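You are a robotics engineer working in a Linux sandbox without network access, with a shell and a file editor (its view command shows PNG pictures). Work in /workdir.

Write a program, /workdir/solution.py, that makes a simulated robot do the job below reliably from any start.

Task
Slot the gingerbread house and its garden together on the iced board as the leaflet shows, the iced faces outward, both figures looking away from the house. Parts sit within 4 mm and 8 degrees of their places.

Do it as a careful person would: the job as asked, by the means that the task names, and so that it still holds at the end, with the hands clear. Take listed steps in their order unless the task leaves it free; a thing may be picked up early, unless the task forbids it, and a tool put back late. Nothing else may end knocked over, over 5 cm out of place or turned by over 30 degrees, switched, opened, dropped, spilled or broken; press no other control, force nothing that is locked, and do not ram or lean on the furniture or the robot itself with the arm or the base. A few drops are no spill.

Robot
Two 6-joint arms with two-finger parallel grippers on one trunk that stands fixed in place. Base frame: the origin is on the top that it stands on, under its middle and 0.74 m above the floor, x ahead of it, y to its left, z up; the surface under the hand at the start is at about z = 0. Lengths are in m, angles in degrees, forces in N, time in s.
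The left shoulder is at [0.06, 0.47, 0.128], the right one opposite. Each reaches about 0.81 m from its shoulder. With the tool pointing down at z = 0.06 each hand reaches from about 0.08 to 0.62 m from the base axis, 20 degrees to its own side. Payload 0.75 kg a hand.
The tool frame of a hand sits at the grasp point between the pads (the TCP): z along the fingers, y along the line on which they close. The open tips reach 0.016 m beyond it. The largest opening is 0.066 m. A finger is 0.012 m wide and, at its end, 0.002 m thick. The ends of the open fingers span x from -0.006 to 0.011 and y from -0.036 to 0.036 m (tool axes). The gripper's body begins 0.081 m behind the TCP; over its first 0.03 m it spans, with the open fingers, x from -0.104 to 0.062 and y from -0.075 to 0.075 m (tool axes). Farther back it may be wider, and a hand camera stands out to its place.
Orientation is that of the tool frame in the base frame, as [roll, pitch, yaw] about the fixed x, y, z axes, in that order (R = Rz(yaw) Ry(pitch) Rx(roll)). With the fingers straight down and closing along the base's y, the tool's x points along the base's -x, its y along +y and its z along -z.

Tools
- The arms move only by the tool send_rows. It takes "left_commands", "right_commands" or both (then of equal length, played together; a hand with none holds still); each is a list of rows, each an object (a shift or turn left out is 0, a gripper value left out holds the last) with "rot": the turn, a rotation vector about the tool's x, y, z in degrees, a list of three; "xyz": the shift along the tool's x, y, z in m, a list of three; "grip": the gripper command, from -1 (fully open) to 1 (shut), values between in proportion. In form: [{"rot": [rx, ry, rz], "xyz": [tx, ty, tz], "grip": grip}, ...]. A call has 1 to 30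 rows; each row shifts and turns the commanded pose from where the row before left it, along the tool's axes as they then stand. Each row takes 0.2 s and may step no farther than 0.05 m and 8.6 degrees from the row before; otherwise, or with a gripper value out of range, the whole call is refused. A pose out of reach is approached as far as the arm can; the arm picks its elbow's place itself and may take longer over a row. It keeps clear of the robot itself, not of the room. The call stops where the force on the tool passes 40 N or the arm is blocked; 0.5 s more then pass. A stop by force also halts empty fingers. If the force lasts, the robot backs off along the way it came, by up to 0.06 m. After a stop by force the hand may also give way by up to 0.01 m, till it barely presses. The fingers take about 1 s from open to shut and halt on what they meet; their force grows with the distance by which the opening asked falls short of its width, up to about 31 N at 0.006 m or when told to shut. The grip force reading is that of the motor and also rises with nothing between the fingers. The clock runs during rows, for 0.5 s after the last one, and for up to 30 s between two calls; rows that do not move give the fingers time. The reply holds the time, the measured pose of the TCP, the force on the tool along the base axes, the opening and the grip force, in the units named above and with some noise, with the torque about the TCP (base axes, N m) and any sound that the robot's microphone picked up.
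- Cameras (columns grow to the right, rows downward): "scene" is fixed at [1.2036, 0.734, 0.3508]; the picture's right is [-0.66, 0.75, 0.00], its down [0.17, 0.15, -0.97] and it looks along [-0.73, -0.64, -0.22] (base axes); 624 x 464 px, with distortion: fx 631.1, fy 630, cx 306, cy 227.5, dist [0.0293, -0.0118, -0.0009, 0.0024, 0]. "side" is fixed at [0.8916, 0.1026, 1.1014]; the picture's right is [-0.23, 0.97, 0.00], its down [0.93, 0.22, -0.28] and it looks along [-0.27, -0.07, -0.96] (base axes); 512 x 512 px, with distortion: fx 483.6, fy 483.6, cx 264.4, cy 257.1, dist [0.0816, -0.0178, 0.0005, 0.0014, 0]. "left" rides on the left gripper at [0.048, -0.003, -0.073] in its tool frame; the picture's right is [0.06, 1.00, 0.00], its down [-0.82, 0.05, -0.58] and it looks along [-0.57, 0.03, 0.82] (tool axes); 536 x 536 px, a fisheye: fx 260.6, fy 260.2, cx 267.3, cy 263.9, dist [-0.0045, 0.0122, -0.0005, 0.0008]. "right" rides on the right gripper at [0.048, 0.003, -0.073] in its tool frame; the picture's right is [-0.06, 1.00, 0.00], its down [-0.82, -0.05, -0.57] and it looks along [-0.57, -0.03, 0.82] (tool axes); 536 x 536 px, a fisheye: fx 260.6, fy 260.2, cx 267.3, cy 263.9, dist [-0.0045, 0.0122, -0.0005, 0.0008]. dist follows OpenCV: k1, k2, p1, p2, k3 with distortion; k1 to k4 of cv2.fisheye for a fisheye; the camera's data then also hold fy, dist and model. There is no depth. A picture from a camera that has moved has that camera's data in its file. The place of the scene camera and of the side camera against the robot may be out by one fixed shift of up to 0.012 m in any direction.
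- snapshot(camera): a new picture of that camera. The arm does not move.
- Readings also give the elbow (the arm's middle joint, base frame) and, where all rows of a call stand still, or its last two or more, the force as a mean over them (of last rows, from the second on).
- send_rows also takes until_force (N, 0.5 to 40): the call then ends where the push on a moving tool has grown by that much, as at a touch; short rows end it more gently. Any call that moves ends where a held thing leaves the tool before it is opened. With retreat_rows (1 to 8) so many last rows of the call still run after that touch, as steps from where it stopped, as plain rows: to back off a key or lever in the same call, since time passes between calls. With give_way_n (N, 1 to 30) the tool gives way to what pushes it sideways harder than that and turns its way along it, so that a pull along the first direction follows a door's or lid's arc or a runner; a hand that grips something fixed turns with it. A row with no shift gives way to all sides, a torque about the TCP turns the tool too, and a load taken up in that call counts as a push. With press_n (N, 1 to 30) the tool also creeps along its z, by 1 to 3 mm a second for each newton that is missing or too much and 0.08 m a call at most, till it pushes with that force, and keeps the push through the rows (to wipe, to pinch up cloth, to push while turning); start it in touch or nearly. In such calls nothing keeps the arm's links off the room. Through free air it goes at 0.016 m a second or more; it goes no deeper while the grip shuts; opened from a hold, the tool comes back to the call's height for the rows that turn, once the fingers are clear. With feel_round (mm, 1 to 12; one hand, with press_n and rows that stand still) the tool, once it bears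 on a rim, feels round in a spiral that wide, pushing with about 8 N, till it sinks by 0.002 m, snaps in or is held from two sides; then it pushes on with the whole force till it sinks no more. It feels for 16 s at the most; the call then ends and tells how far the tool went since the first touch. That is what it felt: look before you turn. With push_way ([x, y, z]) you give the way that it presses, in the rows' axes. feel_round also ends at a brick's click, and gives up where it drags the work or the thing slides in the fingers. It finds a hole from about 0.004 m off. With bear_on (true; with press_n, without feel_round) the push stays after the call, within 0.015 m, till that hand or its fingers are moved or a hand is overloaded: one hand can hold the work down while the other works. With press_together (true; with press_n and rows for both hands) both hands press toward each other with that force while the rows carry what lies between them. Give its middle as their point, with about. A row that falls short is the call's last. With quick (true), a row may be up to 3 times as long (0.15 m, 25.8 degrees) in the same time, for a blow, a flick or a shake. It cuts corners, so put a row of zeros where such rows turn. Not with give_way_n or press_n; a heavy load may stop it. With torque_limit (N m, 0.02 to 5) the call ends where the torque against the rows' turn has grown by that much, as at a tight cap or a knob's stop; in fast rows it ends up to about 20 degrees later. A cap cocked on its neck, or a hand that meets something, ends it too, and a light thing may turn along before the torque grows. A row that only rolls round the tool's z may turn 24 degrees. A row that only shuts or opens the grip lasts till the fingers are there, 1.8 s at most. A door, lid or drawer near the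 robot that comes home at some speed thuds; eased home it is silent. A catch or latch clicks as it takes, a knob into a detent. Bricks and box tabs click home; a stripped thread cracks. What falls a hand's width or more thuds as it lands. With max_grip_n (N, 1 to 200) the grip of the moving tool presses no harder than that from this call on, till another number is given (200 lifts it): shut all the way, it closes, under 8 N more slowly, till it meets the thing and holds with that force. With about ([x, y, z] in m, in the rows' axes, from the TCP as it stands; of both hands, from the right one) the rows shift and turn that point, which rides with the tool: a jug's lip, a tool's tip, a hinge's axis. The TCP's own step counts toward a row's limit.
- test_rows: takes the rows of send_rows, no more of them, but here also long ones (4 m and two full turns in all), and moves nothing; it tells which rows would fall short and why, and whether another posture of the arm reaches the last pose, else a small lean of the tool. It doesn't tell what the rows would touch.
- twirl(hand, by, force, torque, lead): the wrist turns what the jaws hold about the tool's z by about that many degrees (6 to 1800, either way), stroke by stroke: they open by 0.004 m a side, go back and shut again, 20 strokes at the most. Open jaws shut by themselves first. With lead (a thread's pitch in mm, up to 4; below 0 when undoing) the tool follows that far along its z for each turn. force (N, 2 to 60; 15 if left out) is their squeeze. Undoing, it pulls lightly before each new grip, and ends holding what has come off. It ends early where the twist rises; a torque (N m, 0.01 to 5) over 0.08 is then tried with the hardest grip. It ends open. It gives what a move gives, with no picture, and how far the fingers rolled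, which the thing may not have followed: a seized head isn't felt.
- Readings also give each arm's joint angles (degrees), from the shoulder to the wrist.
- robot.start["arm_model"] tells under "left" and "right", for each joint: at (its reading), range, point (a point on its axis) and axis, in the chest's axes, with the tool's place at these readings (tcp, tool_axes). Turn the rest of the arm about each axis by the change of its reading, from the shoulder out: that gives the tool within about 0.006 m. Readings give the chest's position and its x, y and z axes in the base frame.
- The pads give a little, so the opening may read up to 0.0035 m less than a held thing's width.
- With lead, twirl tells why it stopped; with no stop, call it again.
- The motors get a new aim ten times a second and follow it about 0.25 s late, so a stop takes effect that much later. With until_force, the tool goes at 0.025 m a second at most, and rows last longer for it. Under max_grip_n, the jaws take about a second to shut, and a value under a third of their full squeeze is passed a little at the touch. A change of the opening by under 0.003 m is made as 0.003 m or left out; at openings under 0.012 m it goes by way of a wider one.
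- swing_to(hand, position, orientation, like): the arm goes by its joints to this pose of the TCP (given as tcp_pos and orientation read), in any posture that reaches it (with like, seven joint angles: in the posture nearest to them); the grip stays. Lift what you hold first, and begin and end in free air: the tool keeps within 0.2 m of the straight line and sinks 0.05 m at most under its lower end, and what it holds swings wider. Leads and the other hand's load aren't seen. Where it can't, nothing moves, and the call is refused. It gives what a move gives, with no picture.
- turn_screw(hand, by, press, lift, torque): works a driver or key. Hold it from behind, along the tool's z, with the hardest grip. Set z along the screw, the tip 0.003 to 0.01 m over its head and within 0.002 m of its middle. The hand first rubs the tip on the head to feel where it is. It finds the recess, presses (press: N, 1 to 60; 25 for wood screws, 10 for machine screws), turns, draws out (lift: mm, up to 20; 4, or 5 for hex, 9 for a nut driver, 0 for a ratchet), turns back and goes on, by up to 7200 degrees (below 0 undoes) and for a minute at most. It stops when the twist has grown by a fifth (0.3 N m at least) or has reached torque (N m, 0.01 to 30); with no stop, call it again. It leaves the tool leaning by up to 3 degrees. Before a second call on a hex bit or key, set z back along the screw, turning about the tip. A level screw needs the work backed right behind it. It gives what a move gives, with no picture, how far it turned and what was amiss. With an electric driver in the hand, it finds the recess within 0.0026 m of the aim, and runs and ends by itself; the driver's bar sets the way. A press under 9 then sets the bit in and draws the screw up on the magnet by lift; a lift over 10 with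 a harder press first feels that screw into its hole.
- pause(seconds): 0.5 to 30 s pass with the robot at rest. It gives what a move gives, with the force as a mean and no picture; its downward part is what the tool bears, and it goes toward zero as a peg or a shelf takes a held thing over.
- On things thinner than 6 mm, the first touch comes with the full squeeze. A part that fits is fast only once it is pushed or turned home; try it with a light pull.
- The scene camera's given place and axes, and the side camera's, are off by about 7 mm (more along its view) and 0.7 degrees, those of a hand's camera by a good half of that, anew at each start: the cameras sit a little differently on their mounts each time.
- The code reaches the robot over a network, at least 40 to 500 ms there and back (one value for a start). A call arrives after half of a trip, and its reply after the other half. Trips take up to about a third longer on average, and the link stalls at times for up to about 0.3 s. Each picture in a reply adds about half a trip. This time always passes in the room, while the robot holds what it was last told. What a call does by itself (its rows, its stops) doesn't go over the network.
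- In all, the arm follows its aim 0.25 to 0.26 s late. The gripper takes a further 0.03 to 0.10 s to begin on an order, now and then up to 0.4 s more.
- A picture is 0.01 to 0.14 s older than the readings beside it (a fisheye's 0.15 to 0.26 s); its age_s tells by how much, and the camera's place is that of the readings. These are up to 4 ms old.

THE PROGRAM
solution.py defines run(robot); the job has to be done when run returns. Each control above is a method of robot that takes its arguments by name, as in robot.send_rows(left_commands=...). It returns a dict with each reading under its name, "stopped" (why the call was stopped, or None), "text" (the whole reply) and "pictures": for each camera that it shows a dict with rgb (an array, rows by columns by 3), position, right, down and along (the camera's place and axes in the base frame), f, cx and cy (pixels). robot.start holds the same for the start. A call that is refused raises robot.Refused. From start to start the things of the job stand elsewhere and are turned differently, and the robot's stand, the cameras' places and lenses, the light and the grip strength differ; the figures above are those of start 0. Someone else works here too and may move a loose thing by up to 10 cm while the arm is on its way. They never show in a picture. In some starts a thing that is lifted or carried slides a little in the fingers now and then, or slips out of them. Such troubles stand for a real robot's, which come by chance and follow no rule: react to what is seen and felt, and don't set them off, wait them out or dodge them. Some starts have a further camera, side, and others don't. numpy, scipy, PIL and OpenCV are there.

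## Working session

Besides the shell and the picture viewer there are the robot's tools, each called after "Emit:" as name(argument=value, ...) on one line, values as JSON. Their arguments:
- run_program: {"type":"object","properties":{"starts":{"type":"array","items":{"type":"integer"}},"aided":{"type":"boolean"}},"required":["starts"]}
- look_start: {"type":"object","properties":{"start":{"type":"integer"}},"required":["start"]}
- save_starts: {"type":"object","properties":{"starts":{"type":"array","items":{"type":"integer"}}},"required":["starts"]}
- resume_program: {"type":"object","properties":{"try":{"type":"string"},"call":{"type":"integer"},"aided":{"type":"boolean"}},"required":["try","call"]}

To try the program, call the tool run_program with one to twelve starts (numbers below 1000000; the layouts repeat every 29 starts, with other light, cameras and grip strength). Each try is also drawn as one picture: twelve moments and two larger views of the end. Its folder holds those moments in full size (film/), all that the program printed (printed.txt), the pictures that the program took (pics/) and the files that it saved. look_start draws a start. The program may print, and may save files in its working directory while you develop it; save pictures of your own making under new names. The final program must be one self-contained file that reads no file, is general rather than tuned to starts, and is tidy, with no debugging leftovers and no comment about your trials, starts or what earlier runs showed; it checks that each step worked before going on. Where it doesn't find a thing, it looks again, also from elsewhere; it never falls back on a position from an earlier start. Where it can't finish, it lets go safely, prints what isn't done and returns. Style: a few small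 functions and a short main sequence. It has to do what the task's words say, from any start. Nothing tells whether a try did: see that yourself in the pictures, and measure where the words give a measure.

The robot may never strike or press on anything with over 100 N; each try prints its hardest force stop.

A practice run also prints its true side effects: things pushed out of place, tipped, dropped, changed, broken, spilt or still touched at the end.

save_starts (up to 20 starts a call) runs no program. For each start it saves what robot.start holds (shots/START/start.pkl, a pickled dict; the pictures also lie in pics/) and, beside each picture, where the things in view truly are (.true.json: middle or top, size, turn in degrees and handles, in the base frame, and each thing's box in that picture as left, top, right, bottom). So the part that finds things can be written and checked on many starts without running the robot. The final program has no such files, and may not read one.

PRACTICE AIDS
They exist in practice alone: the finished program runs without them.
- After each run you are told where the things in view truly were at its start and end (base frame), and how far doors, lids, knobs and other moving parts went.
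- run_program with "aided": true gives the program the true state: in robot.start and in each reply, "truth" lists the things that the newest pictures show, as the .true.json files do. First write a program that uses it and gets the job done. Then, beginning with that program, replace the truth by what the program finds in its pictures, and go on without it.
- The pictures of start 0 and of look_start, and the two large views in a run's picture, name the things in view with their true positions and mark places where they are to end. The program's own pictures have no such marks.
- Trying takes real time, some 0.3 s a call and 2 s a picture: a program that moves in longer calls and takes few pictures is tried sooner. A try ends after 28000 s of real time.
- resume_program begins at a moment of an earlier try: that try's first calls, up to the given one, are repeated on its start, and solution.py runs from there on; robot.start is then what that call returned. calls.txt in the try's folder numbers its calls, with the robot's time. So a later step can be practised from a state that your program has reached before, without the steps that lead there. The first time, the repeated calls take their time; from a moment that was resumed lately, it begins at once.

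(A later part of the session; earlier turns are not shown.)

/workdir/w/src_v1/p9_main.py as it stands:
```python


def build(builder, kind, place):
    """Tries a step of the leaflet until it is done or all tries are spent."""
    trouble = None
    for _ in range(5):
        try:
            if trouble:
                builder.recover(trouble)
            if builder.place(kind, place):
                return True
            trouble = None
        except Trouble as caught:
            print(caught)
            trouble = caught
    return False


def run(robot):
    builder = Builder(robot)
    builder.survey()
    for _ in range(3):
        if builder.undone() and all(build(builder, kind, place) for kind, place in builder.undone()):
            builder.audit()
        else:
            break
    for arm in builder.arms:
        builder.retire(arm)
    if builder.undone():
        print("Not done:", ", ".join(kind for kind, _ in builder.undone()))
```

```bash
cd /workdir && cat src/p6_arm.py src/p7_job.py src/p9_main.py
```

```text
# ---------------------------------------------------------------- moving

EMPTY = 1 * MM


class Arm(ArmModel):
    """Drives an arm whose soft joints stick until the command leads them by some play; poses are true ones."""

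    STIFFNESS = np.array([43, 265, 227, 10.4, 37, 10.4])

    def __init__(self, robot, belief, name):
        super().__init__(belief, name)
        self.robot, self.command = robot, None
        self.take_readings(robot.start)

    def take_readings(self, reply):
        tool = shift(reply[self.name + "_tcp_pos"])
        tool[:3, :3] = Rotation.from_euler("xyz", reply[self.name + "_orientation"], degrees=True).as_matrix()
        q = joint_angles(self.shoulder, tool)
        if np.isnan(q).any():
            q = np.delete(reply[self.name + "_joint angles"], 2) * DEG * np.where((1, 0, 0, 1, 0, 1), -self.side, 1)
        self.read(q, reply[self.name + "_width"])

    def hear(self, reply):
        self.take_readings(reply)
        self.partner.take_readings(reply)
        if reply["stopped"]:
            self.command = self.q
            raise Trouble(f"the {self.name} arm stopped: {reply['stopped']}")

    def posture(self, pose):
        q = joint_angles(self.shoulder, pose @ inverse(from_twist(self.slack)))
        if not ((q > LOW - 7 * DEG) & (q < HIGH + 7 * DEG)).all():
            raise Trouble(f"a pose is out of the {self.name} arm's reach")
        return q

    def reading(self, posture):
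        return posture - self.bend(posture - self.bend(posture))

    def aim(self, q, lean):
        """The command under which the joints read q while they slide in the direction of the lean."""
        load = -gravity_torques(*chain(self.shoulder, q))
        play = np.array([0.12, 0.1, 0.1, 0.05, 0.18, 0.15]) + np.array([0, 0.13, 0.06, 0, 0, 0]) * np.abs(load)
        return q + (play * lean + np.array([0, 0.165, 0.085, 0, 0, 0]) * load) * DEG

    def anchor(self):
        """Sets the command outright, in free air, to the one under which the arm stays where it is."""
        command = self.aim(self.q, 0)
        tool = chain(self.shoulder, command)[0]
        try:
            self.hear(self.robot.swing_to(
                hand=self.name, position=tool[:3, 3].tolist(),
                orientation=Rotation.from_matrix(tool[:3, :3]).as_euler("xyz", degrees=True).tolist()))
        except self.robot.Refused:
            pass
        self.command = command

    def send(self, commands, grip=None, **options):
        poses = chain(self.shoulder, np.vstack([self.command, *commands]))[0]
        twists = [to_twist(inverse(a) @ b) for a, b in zip(poses, poses[1:])]
        rows = [{"xyz": twist[:3].tolist(), "rot": (twist[3:] / DEG).tolist()} for twist in twists]
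        if grip is not None:
            rows[0]["grip"] = float(grip)
        for first in range(0, len(rows), 30):
            try:
                reply = self.robot.send_rows(**{self.name + "_commands": rows[first:first + 30]}, **options)
            except self.robot.Refused as refusal:
                self.anchor()
                raise Trouble(f"the {self.name} arm's move was refused: {refusal}") from refusal
            self.hear(reply)
            if "out of reach" in reply["text"]:
                self.anchor()
                raise Trouble(f"the {self.name} arm fell short")
        self.command = commands[-1]

    def rows_to(self, start, end, pace):
        poses = chain(self.shoulder, np.linspace(start, end, 9))[0]
        distance, angle = 8 * np.max([gap(a, b) for a, b in zip(poses, poses[1:])], 0)
        return list(np.linspace(start, end, int(max(distance / pace, angle / min(8 * DEG, 5 * pace))) + 2)[1:])

    def drive(self, goals, pace, rests=0):
        """Takes the joints through readings; before a joint turns round, its play is taken up."""
        commands, q = [self.command], self.q
        for goal in goals:
            lean = np.clip((goal - q) / (0.08 * DEG), -1, 1)
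            if np.abs(self.aim(q, lean) - commands[-1]).max() > 0.3 * DEG:
                commands += self.rows_to(commands[-1], self.aim(q, lean), 0.04)
            commands += self.rows_to(commands[-1], self.aim(goal, lean), pace)
            q = goal
        self.send(commands[1:] + commands[-1:] * rests)

    def travel(self, route):
        self.drive([self.reading(q) for before, q in zip(route, route[1:]) if np.any(q != before)] or [self.q], 0.03, 3)
        self.anchor()

    def glide(self, *poses, pace=6 * MM):
        """Moves the hand along straight lines through poses."""
        poses = [self.pose(), *poses]
        self.drive([self.reading(self.posture(blend(a, b, share))) for a, b in zip(poses, poses[1:])
                    for share in np.linspace(0, 1, int(np.dot(gap(a, b), (60, 10))) + 2)[1:]], pace)

    def levers(self, spot):
        """How a spot of the tool moves and turns with each joint."""
        _, _, axes, points = self.state()
        return np.vstack([np.cross(axes, apply(self.pose(), spot) - points).T, axes.T])

    def error(self, target, spot):
        return np.r_[apply(target, spot) - apply(self.pose(), spot), to_twist(target @ inverse(self.pose()))[3:]]

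    def step(self, target, spot, force=np.zeros(3), rests=2):
        """A short move that brings a spot of the tool to where it is at a target pose, and pushes there."""
        weights = 1 / sigmas(0.3, 0.3, 0.8, 0.5, 0.5, 0.3)
        levers = self.levers(spot)
        scaled = levers * weights[:, None]
        change = np.linalg.solve(scaled.T @ scaled + np.eye(6) * 1000, scaled.T @ (self.error(target, spot) * weights))
        self.drive([self.q + change + force @ levers[:3] / self.STIFFNESS], 3 * MM, rests)

    def settle(self, target, spot=np.zeros(3), tolerance=0.8 * MM):
        """Works the hand toward a pose until the spot is within the tolerance, or as near as it gets."""
        for _ in range(4):
            if np.linalg.norm(self.error(target, spot) * (1, 1, 0.3, 0.02, 0.02, 0.04)) < tolerance:
                break
            self.step(target, spot)

    def relax(self):
        self.drive([self.q], 5 * MM)

    def set_opening(self, width):
        if abs(width - self.opening) > 3 * MM:
            self.send([self.command], np.clip(1 - width / 0.033, -1, 1))

    def squeeze(self, force):
        self.send([self.command], 1, max_grip_n=force)

    def wait(self):
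        self.hear(self.robot.pause(seconds=0.5))

    def snapshot(self):
        self.wait()
        return Picture(self, self.robot.snapshot(camera=self.name)["pictures"][self.name])


# ---------------------------------------------------------------- looking about

FOUND, SEATED = sigmas(8, 8, 0.4, 0.05, 0.05, 3), sigmas(0.4, 0.4, 0.15, 0.4, 0.15, 0.8)
FLAT_DOUBT, FREE_DOUBT = sigmas(1, 1, 0, 0, 0, 0.4), sigmas(1, 1, 1, 1.5, 1.5, 1.5)
ALL_ROUND = np.arange(0, 360, 6) * DEG
LOLLIPOP_POSTURES = [at(z=10, pitch=81), at(z=10, pitch=108), at(z=10, pitch=128), at(z=29, pitch=81), at(z=58)]
LOLLIPOP_DOUBT = sigmas(2, 2, 2, 5, 7, 0.1)

# Poses of the left hand from which it surveys its half of the table; the right hand mirrors them.
SURVEY = [(420, 330, 270, 0, 0, 0), (450, 250, 270, -80, 0, 0), (450, 130, 240, -70, 20, -70), (500, 200, 250, -135, 10, -80),
          (550, 330, 220, -160, 10, 0), (420, 480, 220, -50, 25, -60), (450, 280, 220, 40, 20, 30)]


def survey_pose(side, x, y, z, looking, tilt, toward):
    axis = apply(at(yaw=side * toward, pitch=-tilt), -EZ)
    return aimed(np.array([x, side * y, z]) * MM, axis, np.cross(at(yaw=side * looking)[:3, 0], axis))


def fallen_postures(part):
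    """How a part may lie about its middle: on the table, on the board or a rack, or across their edge."""
    if part.kind == "lollipop":
        return LOLLIPOP_POSTURES
    middle = shift(-part.bounds()[0])
    if part.kind == "chimney":
        lying = [(15, at()), (18, at(roll=180)), (12.5, at(roll=90)), (15.5, at(pitch=90))]
        return [at(z=top + height) @ side @ middle for top in (0, 19) for height, side in lying]
    slope = np.degrees(np.arcsin(20 * MM / part.shape[0].size))
    heights = [at(z=3.1), at(z=22)] + [at(z=13, **{axis: way * slope}) for axis in ("pitch", "roll") for way in (-1, 1)]
    return [height @ at(roll=face) @ middle for height in heights for face in (-90, 90)]


def is_absent(things, arm):
    """Whether the things should have shown plainly in the arm's last picture, and did not."""
    edges = sum(thing.edges_seen for thing in things)
    return (edges >= 40 and sum(thing.edges_seen * thing.support for thing in things) < 0.3 * edges
            and gap(things[0].pose(), arm.camera())[0] < 0.26 + things[0].bounds()[1])


class Bench:
    """The robot and what it knows of the table, with the means to look and to get about."""

    def __init__(self, robot):
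        self.belief, self.things = Belief(), []
        self.left, self.right = self.arms = [Arm(robot, self.belief, name) for name in ("left", "right")]
        self.left.partner, self.right.partner = self.right, self.left
        self.sight = Sight(self.belief, self.arms, self.things)
        self.room = Room(self.sight)
        self.board, self.leaflet = self.add("board"), self.add("leaflet")
        self.racks = {arm: self.add(arm.name + " rack") for arm in self.arms}
        for arm, rack in self.racks.items():
            self.things += [Thing(self.belief, kind, rack, local, SEATED * (3 if kind == "chimney" else 1))
                            for kind, local in RACKS[arm.name]]
        self.lollipops = [self.add("lollipop") for _ in range(2)]
        self.bases = [self.board, *self.racks.values()]

    def add(self, kind):
        self.things.append((Lollipop if kind == "lollipop" else Thing)(self.belief, kind, None, NOWHERE, FOUND))
        return self.things[-1]

    def load(self, arm):
        return next((thing for thing in self.things if thing.parent is arm), None)

    def go(self, arm, posture):
        """Takes an arm to a posture; the other one makes way if need be."""
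        try:
            route = self.room.route(arm, arm.state()[0], posture)
        except Barred:
            arm.partner.travel(self.room.route(arm.partner, arm.partner.state()[0], arm.partner.rest))
            route = self.room.route(arm, arm.state()[0], posture)
        arm.travel(route)

    def retire(self, arm):
        if np.abs(arm.state()[0] - arm.rest).max() > 5 * DEG:
            self.go(arm, arm.rest)

    def back_off(self, arm):
        """Takes a hand that is close to something the short way that frees it most."""
        if self.room.clearance(arm, arm.state()[0][None])[0, 0] < 10 * MM:
            ways = [np.linspace(arm.state()[0], q, 9)[1:] for q in self.room.raised(arm, arm.state()[0])[1:]]
            gaps = [self.room.clearance(arm, way).min(1).clip(max=15 * MM) for way in ways]
            if ways:
                arm.travel([arm.state()[0], ways[np.argmax([2 * each.min() + each[-1] for each in gaps])][-1]])

    def head(self, thing):
        """The thing with which this one moves as one."""
        return thing.parent if isinstance(thing.parent, Thing) and not thing.apart else thing

    def lodge(self, part):
        """Ties a loose part to whatever lies under it."""
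        pose = part.pose()
        under = apply(pose, part.shape[0].centre)[None] * (1, 1, 0) + EZ * 0.01
        base = next((base for base in self.bases if base.distance(base.pose(), under)[0] < 0), None)
        part.put(base, inverse(base.pose()) @ pose if base else pose, FREE_DOUBT)
        part.place, part.apart = None, True

    def look(self, arm):
        """Takes a picture and matches all that should be in it; gives the picture and the things that were seen."""
        picture, seen = arm.snapshot(), set()
        heads = [thing for thing in self.things if self.head(thing) is thing and thing.pose()[2, 3] > -1]
        for head in sorted(heads, key=lambda thing: thing.parent is not None):
            members = [head] + [thing for thing in self.things if thing is not head and self.head(thing) is head]
            self.belief.loosen(head.block, FREE_DOUBT * 0.3 if head.apart else FLAT_DOUBT * 0.1 * (head.parent is None))
            if self.sight.match(picture, members) or self.retry(picture, members):
                seen |= {thing for thing in members if thing is head or thing.support > 0.4 and thing.edges_seen > 10}
                for thing in members:
                    thing.misses = 0 if thing in seen else thing.misses + is_absent([thing], arm)
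            else:
                head.misses += is_absent(members, arm)
        return picture, seen

    def retry(self, picture, members):
        """Matches again with more doubt, where much of a thing should have been in view."""
        head, before = members[0], self.belief.covariance.copy()
        if sum(thing.edges_seen for thing in members) < 40 or head is self.leaflet:
            return False
        self.belief.loosen(head.block, FLAT_DOUBT * 7 if head in self.bases else FREE_DOUBT * 4)
        if self.sight.match(picture, members, 0.65):
            return True
        self.belief.covariance = before
        return False

    def confirm(self, things, *arms):
        """Looks with the arms' cameras and tells whether all the things were seen; none may plainly be absent."""
        watched = [self.head(thing) for thing in things] + things
        for thing in watched:
            thing.misses = 0
        seen = set().union(*[self.look(arm)[1] for arm in arms])
        for thing in watched:
            if thing.misses and thing not in seen:
                raise Missing(thing)
        return seen >= set(things)

    def locate(self, pictures, thing, region=((0.2, 0.76), (-0.62, 0.62))):
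        if thing is self.board:
            search = [at(z=18)], ((0.3, 0.7), (-0.3, 0.3)), ALL_ROUND, FOUND, 4 * MM
        elif thing is self.leaflet:
            search = [at()], ((0.15, 0.45), (-0.25, 0.25)), ALL_ROUND[10:21], sigmas(8, 8, 1, 0.5, 0.1, 3), 8 * MM, 5
        elif thing in self.bases:
            side = 1 if thing is self.racks[self.left] else -1
            search = [at(z=20)], ((0.33, 0.68), sorted((side * 0.12, side * 0.58))), ALL_ROUND[8:23], FOUND, 4 * MM
        elif thing.kind == "lollipop":
            search = LOLLIPOP_POSTURES, region, ALL_ROUND, LOLLIPOP_DOUBT, 2.5 * MM
        else:
            search = fallen_postures(thing), region, ALL_ROUND, FREE_DOUBT * 3, 3 * MM, 2
        return self.sight.locate(pictures, thing, *search)

    def survey(self):
        """Finds all things; the varied views also calibrate the arms."""
        pictures = []
        for arm in self.arms:
            _, y, z = arm.pose()[:3, 3]
            arm.anchor()
            arm.glide(shift((0, 0.2 * (arm.shoulder[1] - y), max(0.27 - z, 0))) @ arm.pose(), pace=0.03)
            arm.travel([arm.q, arm.rest])
        for arm in self.arms:
            for number, view in enumerate(SURVEY):
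                arm.travel([arm.q, arm.posture(survey_pose(arm.side, *view))])
                pictures.append(self.look(arm)[0])
                for thing in (self.racks[arm], self.board)[:1 + (number > 0)]:
                    if thing.local is NOWHERE:
                        self.locate(pictures[-1:], thing)
            arm.travel([arm.q, arm.rest])
        self.locate(pictures, self.leaflet)
        for lollipop in self.lollipops:
            self.locate(pictures[:len(SURVEY)], lollipop)
        for thing in (*self.bases, self.leaflet):
            if thing.local is NOWHERE and not self.find(thing) and thing is not self.leaflet:
                raise Trouble(f"the {thing.kind} is nowhere to be seen")
        return True

    def watch(self, arm, thing, pose=None, others=None, near=None, avoid=()):
        """Brings an arm's camera to where it sees a thing well, as it stands or as it will stand at a pose."""
        poses = {each: each.pose() for each in self.things}
        poses[thing] = thing.pose() if pose is None else pose
        rows = thing.spheres() if thing not in self.bases else np.c_[RNG.uniform(-0.1, 0.1, (60, 2)), np.zeros(60)]
        points = apply(poses[thing], rows[::len(rows) // 60 + 1, :3])
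        others = arm.partner.state()[0][None] if others is None else np.array(others)
        facing = poses[thing][:3, 2 if thing in self.bases else 1] * (0.3 if thing.kind == "lollipop" else 1)
        for _ in range(3):
            posture = self.room.viewpoint(arm, points, facing, poses, others, arm.q if near is None else near, avoid)
            try:
                return self.go(arm, posture)
            except Barred:
                avoid = [*avoid, (chain(arm.shoulder, posture)[0] @ arm.mount)[:3, 3]]
        raise Barred(f"no way to a view of the {thing.kind}")

    def views(self, arm, thing, count):
        """Takes an arm's camera to one view of a thing after the other, as far as it gets there."""
        eyes = []
        for _ in range(count):
            with contextlib.suppress(Barred):
                self.watch(arm, thing, avoid=eyes)
                eyes.append(arm.camera()[:3, 3])
                yield arm

    def overviews(self, arms):
        """Takes the cameras over the whole table, never twice to the same spots."""
        for arm in arms:
            for view in SURVEY:
                with contextlib.suppress(Barred):
                    self.go(arm, arm.posture(survey_pose(arm.side, *(view + RNG.uniform(-1, 1, 6) * (20, 20, 0, 15, 5, 15)))))
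                    yield arm
            self.retire(arm)

    def nearest_arms(self, thing):
        return sorted(self.arms, key=lambda arm: -arm.side * thing.pose()[1, 3])

    def study(self, lollipop):
        """Settles how a lollipop lies, from close by and from several sides."""
        if lollipop.local is NOWHERE:
            raise Missing(lollipop)
        pictures = [self.look(arm)[0] for arm in self.views(self.nearest_arms(lollipop)[0], lollipop, 3)]
        region = lollipop.pose()[:2, 3:] + (-0.02, 0.02)
        if not pictures or not self.sight.locate(pictures, lollipop, LOLLIPOP_POSTURES, region, ALL_ROUND, LOLLIPOP_DOUBT, 1.2 * MM):
            raise Missing(lollipop)

    def find_in_hand(self, part):
        """Sees how a part has turned between the fingers."""
        pad = np.array([3, 0, 5]) * MM
        for arm in self.views(part.parent.partner, part, 3):
            picture, seen = self.look(arm)
            turned = [turn(EY * angle * DEG, pad) @ part.local for angle in range(-75, 76, 15)]
            if part in seen or self.sight.choose([picture], part, part.parent, turned, FREE_DOUBT * 4):
                return True
        return False

    def find_part(self, pictures, part, region):
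        """Searches for a part near where it was, in the racks' slots and lying about."""
        upright = [part.pose()] + [self.racks[arm].pose() @ local @ at(yaw=yaw) for arm in self.arms
                                   for local in RACK_SLOTS[arm.name].get(part.kind, ()) for yaw in (0, 180)]
        rows = part.spheres()
        free = [pose for pose in upright[1:] if self.room.space(apply(pose, rows[:, :3]), 0., (part, *self.bases), False).min() > 0]
        if self.sight.choose(pictures, part, None, upright[:1] + free, FREE_DOUBT * 4) or self.locate(pictures, part, region):
            self.lodge(part)
            return True
        return False

    def find(self, thing):
        """Searches for a thing that is not where it was: a small one first from close by, then from all over."""
        if thing.parent in self.arms:
            return self.find_in_hand(thing)
        arms, pictures, large = self.nearest_arms(thing), [], thing in (*self.bases, self.leaflet)
        close = self.views(arms[0], thing, 0 if large or thing.local is NOWHERE else 2)
        for arm in itertools.chain(close, self.overviews(arms)):
            picture, seen = self.look(arm)
            pictures.append(picture)
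            reach = 0.1 * len(pictures) if thing.local is not NOWHERE else 1
            region = np.clip(thing.pose()[:2, 3:] + (-reach, reach), [[0.15], [-0.65]], [[0.76], [0.65]])
            if thing in seen or len(pictures) > 1 and (self.locate(pictures[-2:], thing) if large
                                                       else self.find_part(pictures[-2:], thing, region)):
                return True
        thing.misses = 0
        return False


def attempt(builder, action, *arguments):
    """Repeats an action, with a new look after every trouble, until it has worked or the tries are spent."""
    trouble = None
    for _ in range(9):
        try:
            if trouble:
                builder.recover(trouble)
            if action(*arguments):
                return True
            trouble = None
        except Trouble as caught:
            trouble = caught
    print("Giving up:", trouble or "the part does not stay in its place")
    return False


def run(robot):
    builder = Builder(robot)
    if attempt(builder, builder.survey):
        for _ in range(3):
            steps = builder.undone()
            if not steps or not all(attempt(builder, builder.fill, *step) for step in steps):
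                break
            attempt(builder, builder.audit)
    attempt(builder, builder.finish)
    undone = [kind for kind, _ in builder.undone()] + builder.flaws
    print("Not in place: " + ", ".join(undone) if undone else "The house and its garden are built.")
```

```bash
cd /workdir && cat src/p3_belief.py src/p4_vision.py
```

```text
# ---------------------------------------------------------------- what is believed

class Belief:
    """The joint covariance of everything that is estimated; the means live in their owners."""

    def __init__(self):
        self.covariance, self.owners = np.zeros((0, 0)), []

    def add(self, owner, sigma):
        start = len(self.covariance)
        self.covariance = np.pad(self.covariance, (0, len(sigma)))
        owner.block = np.arange(start, start + len(sigma))
        self.owners.append(owner)
        self.reset(owner.block, sigma)

    def reset(self, block, sigma):
        self.fade(block, sigma, 0)

    def fade(self, block, sigma, kept):
        self.covariance[block] *= kept
        self.covariance[:, block] *= kept
        self.loosen(block, sigma * np.sqrt(1 - kept ** 2))

    def loosen(self, block, sigma):
        self.covariance[block, block] += sigma ** 2

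    def correct(self, linearise):
        """An iterated Kalman update; linearise gives a twist's Jacobian and its normal equations."""
        done = np.zeros(len(self.covariance))
        for _ in range(3):
            jacobian, hessian, gradient = linearise()
            spread = self.covariance @ jacobian.T
            gain = spread @ np.linalg.inv(np.eye(6) + hessian @ jacobian @ spread)
            step = gain @ (gradient + hessian @ jacobian @ done) - done
            for owner in self.owners:
                if step[owner.block].any():
                    owner.nudge(step[owner.block])
            done += step
        self.covariance -= gain @ hessian @ spread.T
        self.covariance = (self.covariance + self.covariance.T) / 2


class Thing:
    """A rigid thing, posed relative to a parent: another thing, an arm or, with None, the table.

    A fitted part knows its place on the board. A thing that may move on its parent is matched apart from it.
    """

    def __init__(self, belief, kind, parent, local, sigma):
        self.belief, self.kind, self.parent, self.local = belief, kind, parent, local
        self.shape, self.place = SHAPES[kind], None
        self.support, self.edges_seen, self.misses = 0., 0, 0
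        self.wobbly = self.apart = kind in ("chimney", "lollipop")
        belief.add(self, sigma)

    def pose(self):
        return self.parent.pose() @ self.local if self.parent else self.local

    def put(self, parent, local, sigma):
        self.parent, self.local = parent, local
        self.belief.reset(self.block, sigma)

    def nudge(self, step):
        self.local = self.local @ from_twist(step)

    def jacobian(self):
        """How the thing's twist in the base frame depends on all estimated errors."""
        result = self.parent.jacobian() if self.parent else np.zeros((6, len(self.belief.covariance)))
        result[:, self.block] = adjoint(self.pose())
        return result

    def slabs(self, pose, eye):
        return [(slab, pose @ slab.frame) for slab in self.shape]

    def distance(self, pose, points):
        return np.min([slab.distance(apply(inverse(pose @ slab.frame), points)) for slab in self.shape], 0)

    def bounds(self):
        """Middle and radius of a ball around the thing, in its own frame."""
        first = self.shape[0]
        return apply(first.frame, first.centre), np.linalg.norm(first.extent) + 6 * MM

    @functools.cache
    def spheres(self):
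        """Rows of x, y, z and radius that stand for the thing while it is carried."""
        rows = []
        for slab in self.shape:
            grid = np.stack(np.meshgrid(*[np.linspace(c - e + 2 * MM, c + e - 2 * MM, int(e / (4.5 * MM)) + 1 + (e > 4 * MM))
                                          if e > 4 * MM else [c] for c, e in zip(slab.centre, slab.extent)]), -1).reshape(-1, 3)
            grid = grid[slab.distance(grid) < 1 * MM]
            rows.append(np.c_[apply(slab.frame, grid), np.full(len(grid), 3 * MM)])
        return np.vstack(rows)


class Lollipop(Thing):
    """A ball at the origin and a stick along -z; their outlines turn toward the eye."""

    def slabs(self, pose, eye):
        centre, axis, view = pose[:3, 3], pose[:3, 2], pose[:3, 3] - eye
        return [(self.shape[0], aimed(centre, np.cross(view, axis + 1e-6), view)), (self.shape[1], aimed(centre, axis, view))]

    def distance(self, pose, points):
        local = apply(inverse(pose), points)
        stick = np.linalg.norm(local - np.clip(local[..., 2:], -50 * MM, 0) * EZ, axis=-1) - 2 * MM
        return np.minimum(stick, np.linalg.norm(local, axis=-1) - 10 * MM)

    def bounds(self):
        return -20 * MM * EZ, 33 * MM

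    def spheres(self):
        return np.array([(0, 0, 0, 10)] + [(0, 0, -z, 2) for z in range(13, 50, 5)]) * MM


class ArmModel:
    """Where a hand and its camera truly are, given what the motors read."""

    SLACK = sigmas(0.5, 0.5, 0.5, 0.1, 0.1, 0.1)
    PRIOR = np.r_[np.array([1.5, 1.5, 2, 2.5, 2.5, 2.5, 0.01, 0.12, 0.15, 0.2, 0.2, 0.01]) * DEG,
                  sigmas(2.5, 2.5, 3, 0.35, 0.35, 0.35), SLACK]

    def __init__(self, belief, name):
        self.belief, self.name, self.side = belief, name, 1 if name == "left" else -1
        self.shoulder = np.array([0.06, 0.47 * self.side, 0.128])
        self.mount = aimed(np.array([0.0475, -0.003 * self.side, -0.0726]), np.array([-0.5745, 0.0344 * self.side, 0.8178]),
                           np.array([-0.8163, 0.049 * self.side, -0.5755]))
        self.errors = np.r_[np.zeros(6), np.array([0, 0.05, 0.25, 0.15, 0.15, 0]) * DEG, np.zeros(12)]
        self.offsets, self.give, self.mount_error, self.slack = self.errors.reshape(4, 6)
        self.q, self.opening, self.white_balance, self.cached, self.partner = np.zeros(6), 0.066, None, None, None
        self.rest = joint_angles(self.shoulder, at(380, 370 * self.side, 260, yaw=180, roll=180))
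        belief.add(self, self.PRIOR)

    def read(self, q, opening):
        """Takes new readings; what was known of the slack fades as the arm moves on."""
        kept = np.exp(-np.abs(q - self.q).max() / (25 * DEG))
        self.belief.fade(self.block[18:], self.SLACK, kept)
        self.slack *= kept
        self.q, self.opening, self.cached = q, opening, None

    def nudge(self, step):
        self.errors += step
        self.cached = None

    def bend(self, q):
        """How far the true joint angles lie from the readings q."""
        return self.offsets + self.give * gravity_torques(*chain(self.shoulder, q))

    def state(self):
        if self.cached is None:
            true = self.q + self.bend(self.q)
            self.cached = (true, *chain(self.shoulder, true))
        return self.cached

    def pose(self):
        return self.state()[1] @ from_twist(self.slack)

    def camera(self):
        return self.pose() @ self.mount @ from_twist(self.mount_error)

    def jacobian(self, of_camera=False):
        _, tool, axes, points = self.state()
        joints = np.vstack([np.cross(points, axes).T, axes.T])
        result = np.zeros((6, len(self.belief.covariance)))
        result[:, self.block] = np.hstack([joints, joints * gravity_torques(tool, axes, points),
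                                           adjoint(self.camera()) * of_camera, adjoint(tool)])
        return result

    def spheres(self, q, opening):
        """Centres and radii of balls that fill hand and arm at true joint angles of shape (..., 6)."""
        tool, _, points = chain(self.shoulder, q)
        hand = HAND_SPHERES[:, :3] + np.outer(JAW_SIDES * opening / 2, EY)
        hand = hand @ np.swapaxes(tool[..., :3, :3], -1, -2) + tool[..., None, :3, 3]
        shares = np.linspace(0, 1, 7)[1:, None]
        links = [points[..., None, a, :] + shares * (points[..., None, b, :] - points[..., None, a, :])
                 for a, b in ((3, 2), (2, 1))]
        return np.concatenate([hand] + links, -2), np.r_[HAND_SPHERES[:, 3], LINK_RADII]


# ---------------------------------------------------------------- seeing

# Log red over green, log green over blue and log brightness of each colour, and how far they vary.
SHADES = np.array([(0, 0, 0), (0.21, 0.48, -0.6), (0.54, 0.66, -1.35), (-0.32, 0.63, -1.45), (0.33, 0.53, -1.7),
                   (0, 0.14, -0.12), (0.11, 0.28, -0.65), (1.15, 0.35, -1.3), (0.28, 1.5, -0.95), (0.03, 0.22, -1.3)])
SPREADS = np.array([(9, 9, 9), (0.05, 0.08, 0.42), (0.1, 0.18, 0.45), (0.14, 0.14, 0.42), (0.1, 0.15, 0.38),
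                    (0.05, 0.08, 0.2), (0.055, 0.08, 0.6), (0.25, 0.2, 0.45), (0.1, 0.35, 0.4), (0.08, 0.12, 0.45)])


def shades(rgb):
    logs = np.log(np.maximum(rgb, 0) + 0.03)
    return np.stack([logs[..., 0] - logs[..., 1], logs[..., 1] - logs[..., 2], logs.mean(-1)], -1)


def unlikeness(shade, colour, shadow=0.):
    """How far shades lie from a colour; shadows may darken it, and sugar takes on the table's tint in them."""
    excess = shade - SHADES[colour]
    excess = excess + np.multiply.outer(colour == SUGAR, (0.18, 0.26, 0)) * excess[..., 2:]
    return np.linalg.norm(excess / np.maximum(SPREADS[colour], (excess < 0) * (0, 0, shadow)), axis=-1)


class Picture:
    """A picture of a fisheye hand camera, scaled so that the table's wood has its usual colour."""

    def __init__(self, arm, data):
        self.arm, self.q, self.opening, self.bends = arm, arm.q, arm.opening, np.asarray(data["dist"])
        self.focal, self.centre = np.array([data["f"], data["fy"]]), np.array([data["cx"], data["cy"]])
        self.rgb = np.float32(data["rgb"]) / 255
        self.lit = cv2.erode(np.uint8(cv2.blur(self.rgb.max(2), (5, 5)) > 0.02), np.ones((5, 5)), borderValue=0)
        if arm.white_balance is None:
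            arm.white_balance = self.balance()
        self.rgb *= np.float32(arm.white_balance)

    def balance(self):
        x, y = np.meshgrid(np.arange(0.3, 0.62, 0.005), np.arange(0.2, 0.65, 0.005) * self.arm.side)
        rgb = self.sample(self.project(apply(inverse(self.arm.camera()), np.stack([x, y, 0 * x], -1))))
        wood = rgb[np.linalg.norm((shades(rgb) - SHADES[WOOD]) / (0.15, 0.25, 0.5), axis=-1) < 1.5]
        return np.array([0.74, 0.585, 0.335]) / np.median(wood, 0) if len(wood) > 50 else np.ones(3)

    def stretch(self, angle):
        return 1 + np.polyval(np.r_[self.bends[::-1], 0], angle ** 2)

    def project(self, points):
        radius = np.hypot(points[..., 0], points[..., 1]) + 1e-12
        angle = np.minimum(np.arctan2(radius, points[..., 2]), 1.6)
        return points[..., :2] * (angle * self.stretch(angle) / radius)[..., None] * self.focal + self.centre

    def rays(self, pixels):
        flat = (pixels - self.centre) / self.focal
        angle = radius = np.linalg.norm(flat, axis=-1) + 1e-12
        for _ in range(4):
            angle = radius / self.stretch(angle)
        return np.concatenate([flat * (np.sin(angle) / radius)[..., None], np.cos(angle)[..., None]], -1)

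    def sample(self, pixels, image=None):
        pixels = np.float32(pixels)
        return cv2.remap(self.rgb if image is None else image, pixels[..., 0], pixels[..., 1], cv2.INTER_LINEAR)

    def shows(self, pixels):
        return self.sample(pixels[None], self.lit)[0] > 0 if len(pixels) else np.zeros(0, bool)

    def slopes(self, points, normals):
        """How far edge points move along their normals in the picture for a twist in the camera's frame."""
        pixels = self.project(points)
        along = np.stack([np.sum((self.project(points + 1e-6 * axis) - pixels) * normals, 1) for axis in np.eye(3)], 1) / 1e-6
        return np.c_[along, np.cross(points, along)]

    def find_edges(self, pixels, normals, inner, outer, reach):
        """Offsets and scores of the three likeliest steps from the inner to the outer colour along each normal."""
        offsets = np.arange(-np.ceil(reach) - 2, np.ceil(reach) + 2.1, 0.5)
        line = pixels[:, None] + offsets[:, None] * normals[:, None]
        aside = 0.7 * normals[:, None, ::-1] * (1, -1)
        profile = (self.sample(line + aside) + self.sample(line - aside)) / 2
        strength = np.linalg.norm(profile[:, 5:-1] + profile[:, 4:-2] - profile[:, 2:-4] - profile[:, 1:-5], axis=-1)
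        before, peak, after = strength[:, :-2], strength[:, 1:-1], strength[:, 2:]
        found = offsets[4:-4] + 0.25 * (before - after) / np.minimum(before - 2 * peak + after, -1e-9)
        shade = shades(profile)
        inside, outside = unlikeness(shade, inner[:, None], 0.6), unlikeness(shade, outer[:, None], 0.6)
        contrast = inside[:, 8:] - inside[:, :-8] + np.clip(outside[:, :-8] - outside[:, 8:], -1.5, 1.5)
        contrast[(inner == SUGAR) & (outer == WHITE)] = 2
        contrast[inner == WOOD] = 8 * (shade[:, :-8, 2] - shade[:, 8:, 2])[inner == WOOD]
        score = (np.clip(contrast / 3, 0, 1) * np.exp(-(inside[:, :-8] / 4.5) ** 2) * np.clip(peak / 0.12, 0, 1)
                 * (0.4 + 0.6 * np.exp(-(outside[:, 8:] / 4.5) ** 2)) * ((peak >= before) & (peak > after)))
        best = np.argsort(-score, 1)[:, :3]
        return np.clip(np.take_along_axis(found, best, 1), -99, 99), np.take_along_axis(score, best, 1)


class Sight:
    """Matches things to pictures and feeds what is seen to the belief."""

    def __init__(self, belief, arms, things):
        self.belief, self.arms, self.things = belief, arms, things

    def family(self, head):
        return [head] + [thing for thing in self.things if thing.parent is head]

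    def cast(self, eye, rays, poses, balls):
        """Range, colour and thing that each ray meets first; the balls of the robot count as no thing."""
        with np.errstate(divide="ignore", invalid="ignore"):
            ranges = np.where(rays[:, 2] < 0, -eye[2] / rays[:, 2], 9.)
        spots = eye + rays * ranges[:, None]
        colours = np.where((rays[:, 2] < 0) & (spots[:, 0] < 0.68) & (np.abs(spots[:, 1]) < 0.75), WOOD, ANY)
        owners = np.full(len(rays), None)
        for thing, pose in poses.items():
            middle, radius = thing.bounds()
            toward = apply(pose, middle) - eye
            k = np.flatnonzero(toward @ toward - np.maximum(rays @ toward, 0) ** 2 < radius ** 2)
            for slab, frame in thing.slabs(pose, eye) if len(k) else ():
                far, colour = slab.hit(apply(inverse(frame), eye), rays[k] @ frame[:3, :3])
                nearer = far < ranges[k]
                ranges[k[nearer]], colours[k[nearer]], owners[k[nearer]] = far[nearer], colour[nearer], thing
        for centres, radii in balls:
            apart = np.linalg.norm(centres - eye, axis=1) > radii + 0.02
            centres, radii = centres[apart] - eye, radii[apart] + 0.5 * MM
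            along = rays @ centres.T
            far = np.where((np.sum(centres ** 2, 1) - along ** 2 < radii ** 2) & (along > 0), along - radii, np.inf).min(1)
            nearer = far < ranges
            ranges[nearer], colours[nearer], owners[nearer] = far[nearer], ANY, None
        return ranges, colours, owners

    def outline(self, picture, members, moved, limit):
        """Edge points of the members, moved in the camera's frame, that should show with a contrast.

        Gives their owners, places in the camera's frame, normals in the picture and inner and outer colours.
        """
        camera = picture.arm.camera()
        eye, displacement = camera[:3, 3], camera @ moved @ inverse(camera)
        poses = {thing: displacement @ thing.pose() if thing in members else thing.pose() for thing in self.things}
        owners, points, tangents = [], [], []
        for thing in members:
            for slab, frame in thing.slabs(poses[thing], eye):
                view = apply(inverse(frame), eye) - slab.edges[:, 0]
                first, second = (np.sum(view * slab.edges[:, k], 1) > 0 for k in (2, 3))
                painted = ~slab.edges[:, 3].any(1)
                edges = slab.edges[((first != second) | first & (slab.rim != slab.colour)) & (painted | (slab.colour != WOOD))]
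                points.append(apply(inverse(camera) @ frame, edges[:, 0]))
                tangents.append(edges[:, 1] @ (inverse(camera) @ frame)[:3, :3].T)
                owners += [thing] * len(edges)
        owners, points, tangents = np.array(owners), np.vstack(points), np.vstack(tangents)
        pixels = picture.project(points)
        along = picture.project(points + 1e-4 * tangents) - pixels
        density = np.linalg.norm(along, axis=1) * 1e4 * np.linalg.norm(points, axis=1) / picture.focal[0]
        k = np.flatnonzero(picture.shows(pixels) & ((np.arange(len(points)) * 0.618) % 1 < density))
        k = k[np.linspace(0, len(k) - 1, min(len(k), 2 * limit)).astype(int)]
        owners, points, pixels, normals = owners[k], points[k], pixels[k], unit(along[k, ::-1] * (1, -1))
        rays = picture.rays(np.vstack([pixels - 1.3 * normals, pixels + 1.3 * normals])) @ camera[:3, :3].T
        balls = [arm.spheres(arm.state()[0], arm.opening) for arm in self.arms]
        ranges, colours, hits = (result.reshape(2, -1) for result in self.cast(eye, rays, poses, balls))
        beyond = ranges / np.linalg.norm(points, axis=1) - 1
        own = (hits == owners) & (np.abs(beyond) < 0.07)
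        flip = ~own[0] | (colours[0] == ANY) | own[1] & (colours[1] != ANY) & (colours[1] < colours[0])
        inner, outer = np.where(flip, colours[::-1], colours)
        k = own.any(0) & (own | (beyond > -0.02)).all(0) & (inner != outer) & (inner != ANY) & np.where(flip, own[1], own[0])
        return owners[k], points[k], (normals * np.where(flip, -1, 1)[:, None])[k], inner[k], outer[k]

    def relative(self, picture, thing):
        """How the thing's twist in the camera's frame depends on all estimated errors."""
        return adjoint(inverse(picture.arm.camera())) @ (thing.jacobian() - picture.arm.jacobian(of_camera=True))

    def align(self, picture, members):
        """Finds the rigid move that lays the members' edges on the picture's, from many starts within the doubt.

        Gives the move, the matches, and for every edge point its owner and whether it was matched.
        """
        jacobian = self.relative(picture, members[0])
        doubt = jacobian @ self.belief.covariance @ jacobian.T + np.diag(sigmas(0.2, 0.2, 0.2, 0.02, 0.02, 0.02) ** 2)
        stiffness, moved, reach = np.linalg.inv(doubt), np.eye(4), np.inf
        while True:
            owners, points, normals, inner, outer = self.outline(picture, members, moved, 100 + 50 * min(len(members), 5))
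            if len(points) < 12:
                return moved, None, owners, np.zeros(len(points), bool)
            slopes, pixels = picture.slopes(points, normals), picture.project(points)
            first = reach == np.inf
            reach = np.clip(3 * np.sqrt(np.sum(slopes @ doubt * slopes, 1).mean()), 3, 45) if first else max(3, reach / 4)
            offsets, scores = picture.find_edges(pixels, normals, inner, outer, reach)
            so_far, twists = to_twist(moved), np.zeros((1, 6))
            if first and reach > 3:
                twists = np.vstack([twists, RNG.multivariate_normal(np.zeros(6), 1.5 * doubt, 10 + 2 * int(reach), method="eigh")])
            for width in np.geomspace(max(reach / 3.5, 1.5), max(reach / 20, 0.7), 8):
                misses = offsets - (twists @ slopes.T)[..., None]
                weights = scores * np.exp(-0.5 * (misses / width) ** 2)
                agreement = weights.max(-1)
                misses, weights = np.sum(weights * misses, -1) / (weights.sum(-1) + 1e-9), agreement / width ** 2
                hessians = np.swapaxes(weights[..., None] * slopes, 1, 2) @ slopes + stiffness
                pulls = (weights * misses) @ slopes - (twists + so_far) @ stiffness
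                twists = twists + np.linalg.solve(hessians, pulls[..., None])[..., 0]
            best = np.argmax(agreement.sum(1) - 0.5 * np.sum((twists + so_far) @ stiffness * (twists + so_far), 1))
            before, moved = moved, from_twist(twists[best]) @ moved
            if reach <= 3:
                break
        misses = np.abs(offsets - (slopes @ twists[best])[:, None])
        pick = np.argmax(scores * np.exp(-0.5 * (misses / 1.2) ** 2), 1)[:, None]
        offsets, scores, misses = (np.take_along_axis(values, pick, 1)[:, 0] for values in (offsets, scores, misses))
        matches = apply(inverse(before), points), pixels + offsets[:, None] * normals, normals, scores
        return moved, matches, owners, (scores > 0.15) & (misses < 1.1 + 0.4 * MM * picture.focal[0] / np.linalg.norm(points, axis=1))

    def absorb(self, picture, thing, local, seen, normals, scores, start):
        """Corrects the belief by one thing's matched edge points, given in its own frame."""
        def linearise():
            points = apply(inverse(picture.arm.camera()) @ thing.pose(), local)
            misses, slopes = np.sum((seen - picture.project(points)) * normals, 1), picture.slopes(points, normals)
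            return self.relative(picture, thing), slopes.T * weights @ slopes, slopes.T * weights @ misses

        points = apply(start, local)
        noise = np.hypot(0.35, 0.25 * MM * picture.focal[0] / np.linalg.norm(points, axis=1))
        misses = np.sum((seen - picture.project(points)) * normals, 1)
        weights = scores / (noise ** 2 + 2 * misses ** 2) * min(0.5, 40 / len(local))
        self.belief.correct(linearise)

    def match(self, picture, members, needed=0.5):
        """Matches things that move as one and, if enough of their edges are there, believes it."""
        moved, matches, owners, good = self.align(picture, members)
        own = good[owners == members[0]]
        accepted = good.sum() >= 15 and good.mean() >= needed or own.sum() >= 25 and own.mean() >= needed + 0.2
        seen_from = {thing: inverse(picture.arm.camera()) @ thing.pose() for thing in members}
        for thing in members:
            k = good & (owners == thing)
            thing.edges_seen = np.sum(owners == thing)
            thing.support = k.sum() / max(thing.edges_seen, 1)
            if accepted and k.sum() >= 5 and thing.support > 0.3:
                points, seen, normals, scores = (values[k] for values in matches)
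                self.absorb(picture, thing, apply(inverse(seen_from[thing]), points), seen, normals, scores, moved @ seen_from[thing])
        return accepted

    def probes(self, members, base):
        """Points on and around the members, with the colour that should (+1) or should not (-1) be there."""
        rows, share = [], int(np.clip(150 / len(members) / len(members[0].shape), 16, 60))
        for thing in members:
            pose = base @ inverse(members[0].pose()) @ thing.pose()
            for slab, frame in thing.slabs(pose, pose[:3, 3] + EZ + 0.3 * EX):
                flat = RNG.uniform(slab.low - 8 * MM, slab.high + 8 * MM, (4000, 2))
                distance = slab.distance(np.insert(flat, 1, 0, 1))
                points = apply(frame, np.insert(flat, 1, -slab.half, 1))
                shown = (points[:, 2] > (base[2, 3] if thing.parent is members[0] else 0)) & (slab.colour != WOOD)
                inside = (distance < 0) & (slab.lookup(slab.colours, flat) == slab.colour)
                outside = (distance > 4 * MM) & (distance < 0.2 * slab.size + 8 * MM)
                for chosen, sign in ((inside, 1), (outside, -1)):
                    rows += [(*point, slab.colour, sign) for point in points[chosen & shown][:share]]
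        return np.array(rows)

    def unexplained(self, picture, members):
        """For each colour of the members, how like it the pixels are that no other thing accounts for."""
        camera, (height, width) = picture.arm.camera(), picture.lit.shape
        pixels = np.stack(np.meshgrid(np.arange(1.5, width, 4), np.arange(1.5, height, 4)), -1)
        poses = {thing: thing.pose() for thing in self.things if thing not in members}
        known = self.cast(camera[:3, 3], picture.rays(pixels.reshape(-1, 2)) @ camera[:3, :3].T, poses, [])[1]
        shade, result = shades(picture.rgb), {}
        for colour in {slab.colour for thing in members for slab in thing.shape}:
            taken = np.isin(known, (WHITE, SUGAR) if colour in (WHITE, SUGAR) else colour).reshape(pixels.shape[:2])
            taken = cv2.resize(cv2.dilate(np.uint8(taken), np.ones((3, 3))), (width, height))
            result[colour] = np.float32(np.exp(-(unlikeness(shade, colour) / 3) ** 2) * (taken == 0))
        return result

    def sweep(self, views, probes, region, step, yaws):
        """Turns and shifts within the region that lay the probes on their colours, the likeliest first."""
        border = int(np.hypot(probes[:, 0], probes[:, 1]).max() / step) + 2
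        xs, ys = (low + step * np.arange(-border, int((high - low) / step) + border + 1) for low, high in region)
        keys, layers = [(round(z / (2 * step)), int(colour)) for _, _, z, colour, _ in probes], {}
        for level, colour in set(keys):
            grid = np.stack(np.meshgrid(xs, ys, [level * 2 * step], indexing="ij"), -1)[:, :, 0]
            layer = sum(picture.sample(picture.project(apply(inverse(camera), grid)), likeness[colour])
                        for picture, camera, likeness in views)
            layers[level, colour] = cv2.blur(layer, (2, 2), anchor=(0, 0))
        scores = np.zeros((len(yaws), len(xs) - 2 * border, len(ys) - 2 * border), np.float32)
        for score, yaw in zip(scores, yaws):
            cells = np.floor(apply(turn(EZ * yaw), probes[:, :3]) / step).astype(int) + border
            for (i, j, _), key, sign in zip(cells, keys, probes[:, 4]):
                score += np.float32(sign) * layers[key][i:i + score.shape[0], j:j + score.shape[1]]
        while True:
            k, i, j = np.unravel_index(scores.argmax(), scores.shape)
            yield shift((xs[i + border], ys[j + border], 0)) @ turn(EZ * yaws[k])
            near = int(0.02 / step)
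            scores[np.abs(wrap(yaws - yaws[k])) < 25 * DEG, max(i - near, 0):i + near, max(j - near, 0):j + near] = -np.inf

    def recall(self, pictures):
        """Goes through pictures, each with its arm as it stood then."""
        for picture in pictures:
            arm = picture.arm
            now = arm.q, arm.opening
            arm.read(picture.q, picture.opening)
            yield picture
            arm.read(*now)

    def choose(self, pictures, head, parent, candidates, sigma):
        """Believes the candidate for a thing's pose that fits the pictures best, if it fits them well."""
        members, before, scores = self.family(head), (head.parent, head.local), []
        for local in candidates:
            head.put(parent, local, sigma)
            good = np.concatenate([self.align(picture, members)[3] for picture in self.recall(pictures)])
            scores.append(good.sum() - 1.2 * np.sum(~good))
        head.put(parent, candidates[np.argmax(scores)], sigma)
        if max(scores) > 25 and any([self.match(picture, members) for picture in self.recall(pictures)]):
            head.misses = 0
            return True
        head.put(*before, sigma)
        return False

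    def locate(self, pictures, head, postures, region, yaws, sigma, step, count=3):
        """Searches a region for a thing in any of its postures."""
        members = self.family(head)
        views = [(picture, picture.arm.camera(), self.unexplained(picture, members)) for picture in self.recall(pictures)]
        candidates = [move @ posture for posture in postures for _, move
                      in zip(range(count), self.sweep(views, self.probes(members, posture), region, step, yaws))]
        return self.choose(pictures, head, None, candidates, sigma)
```

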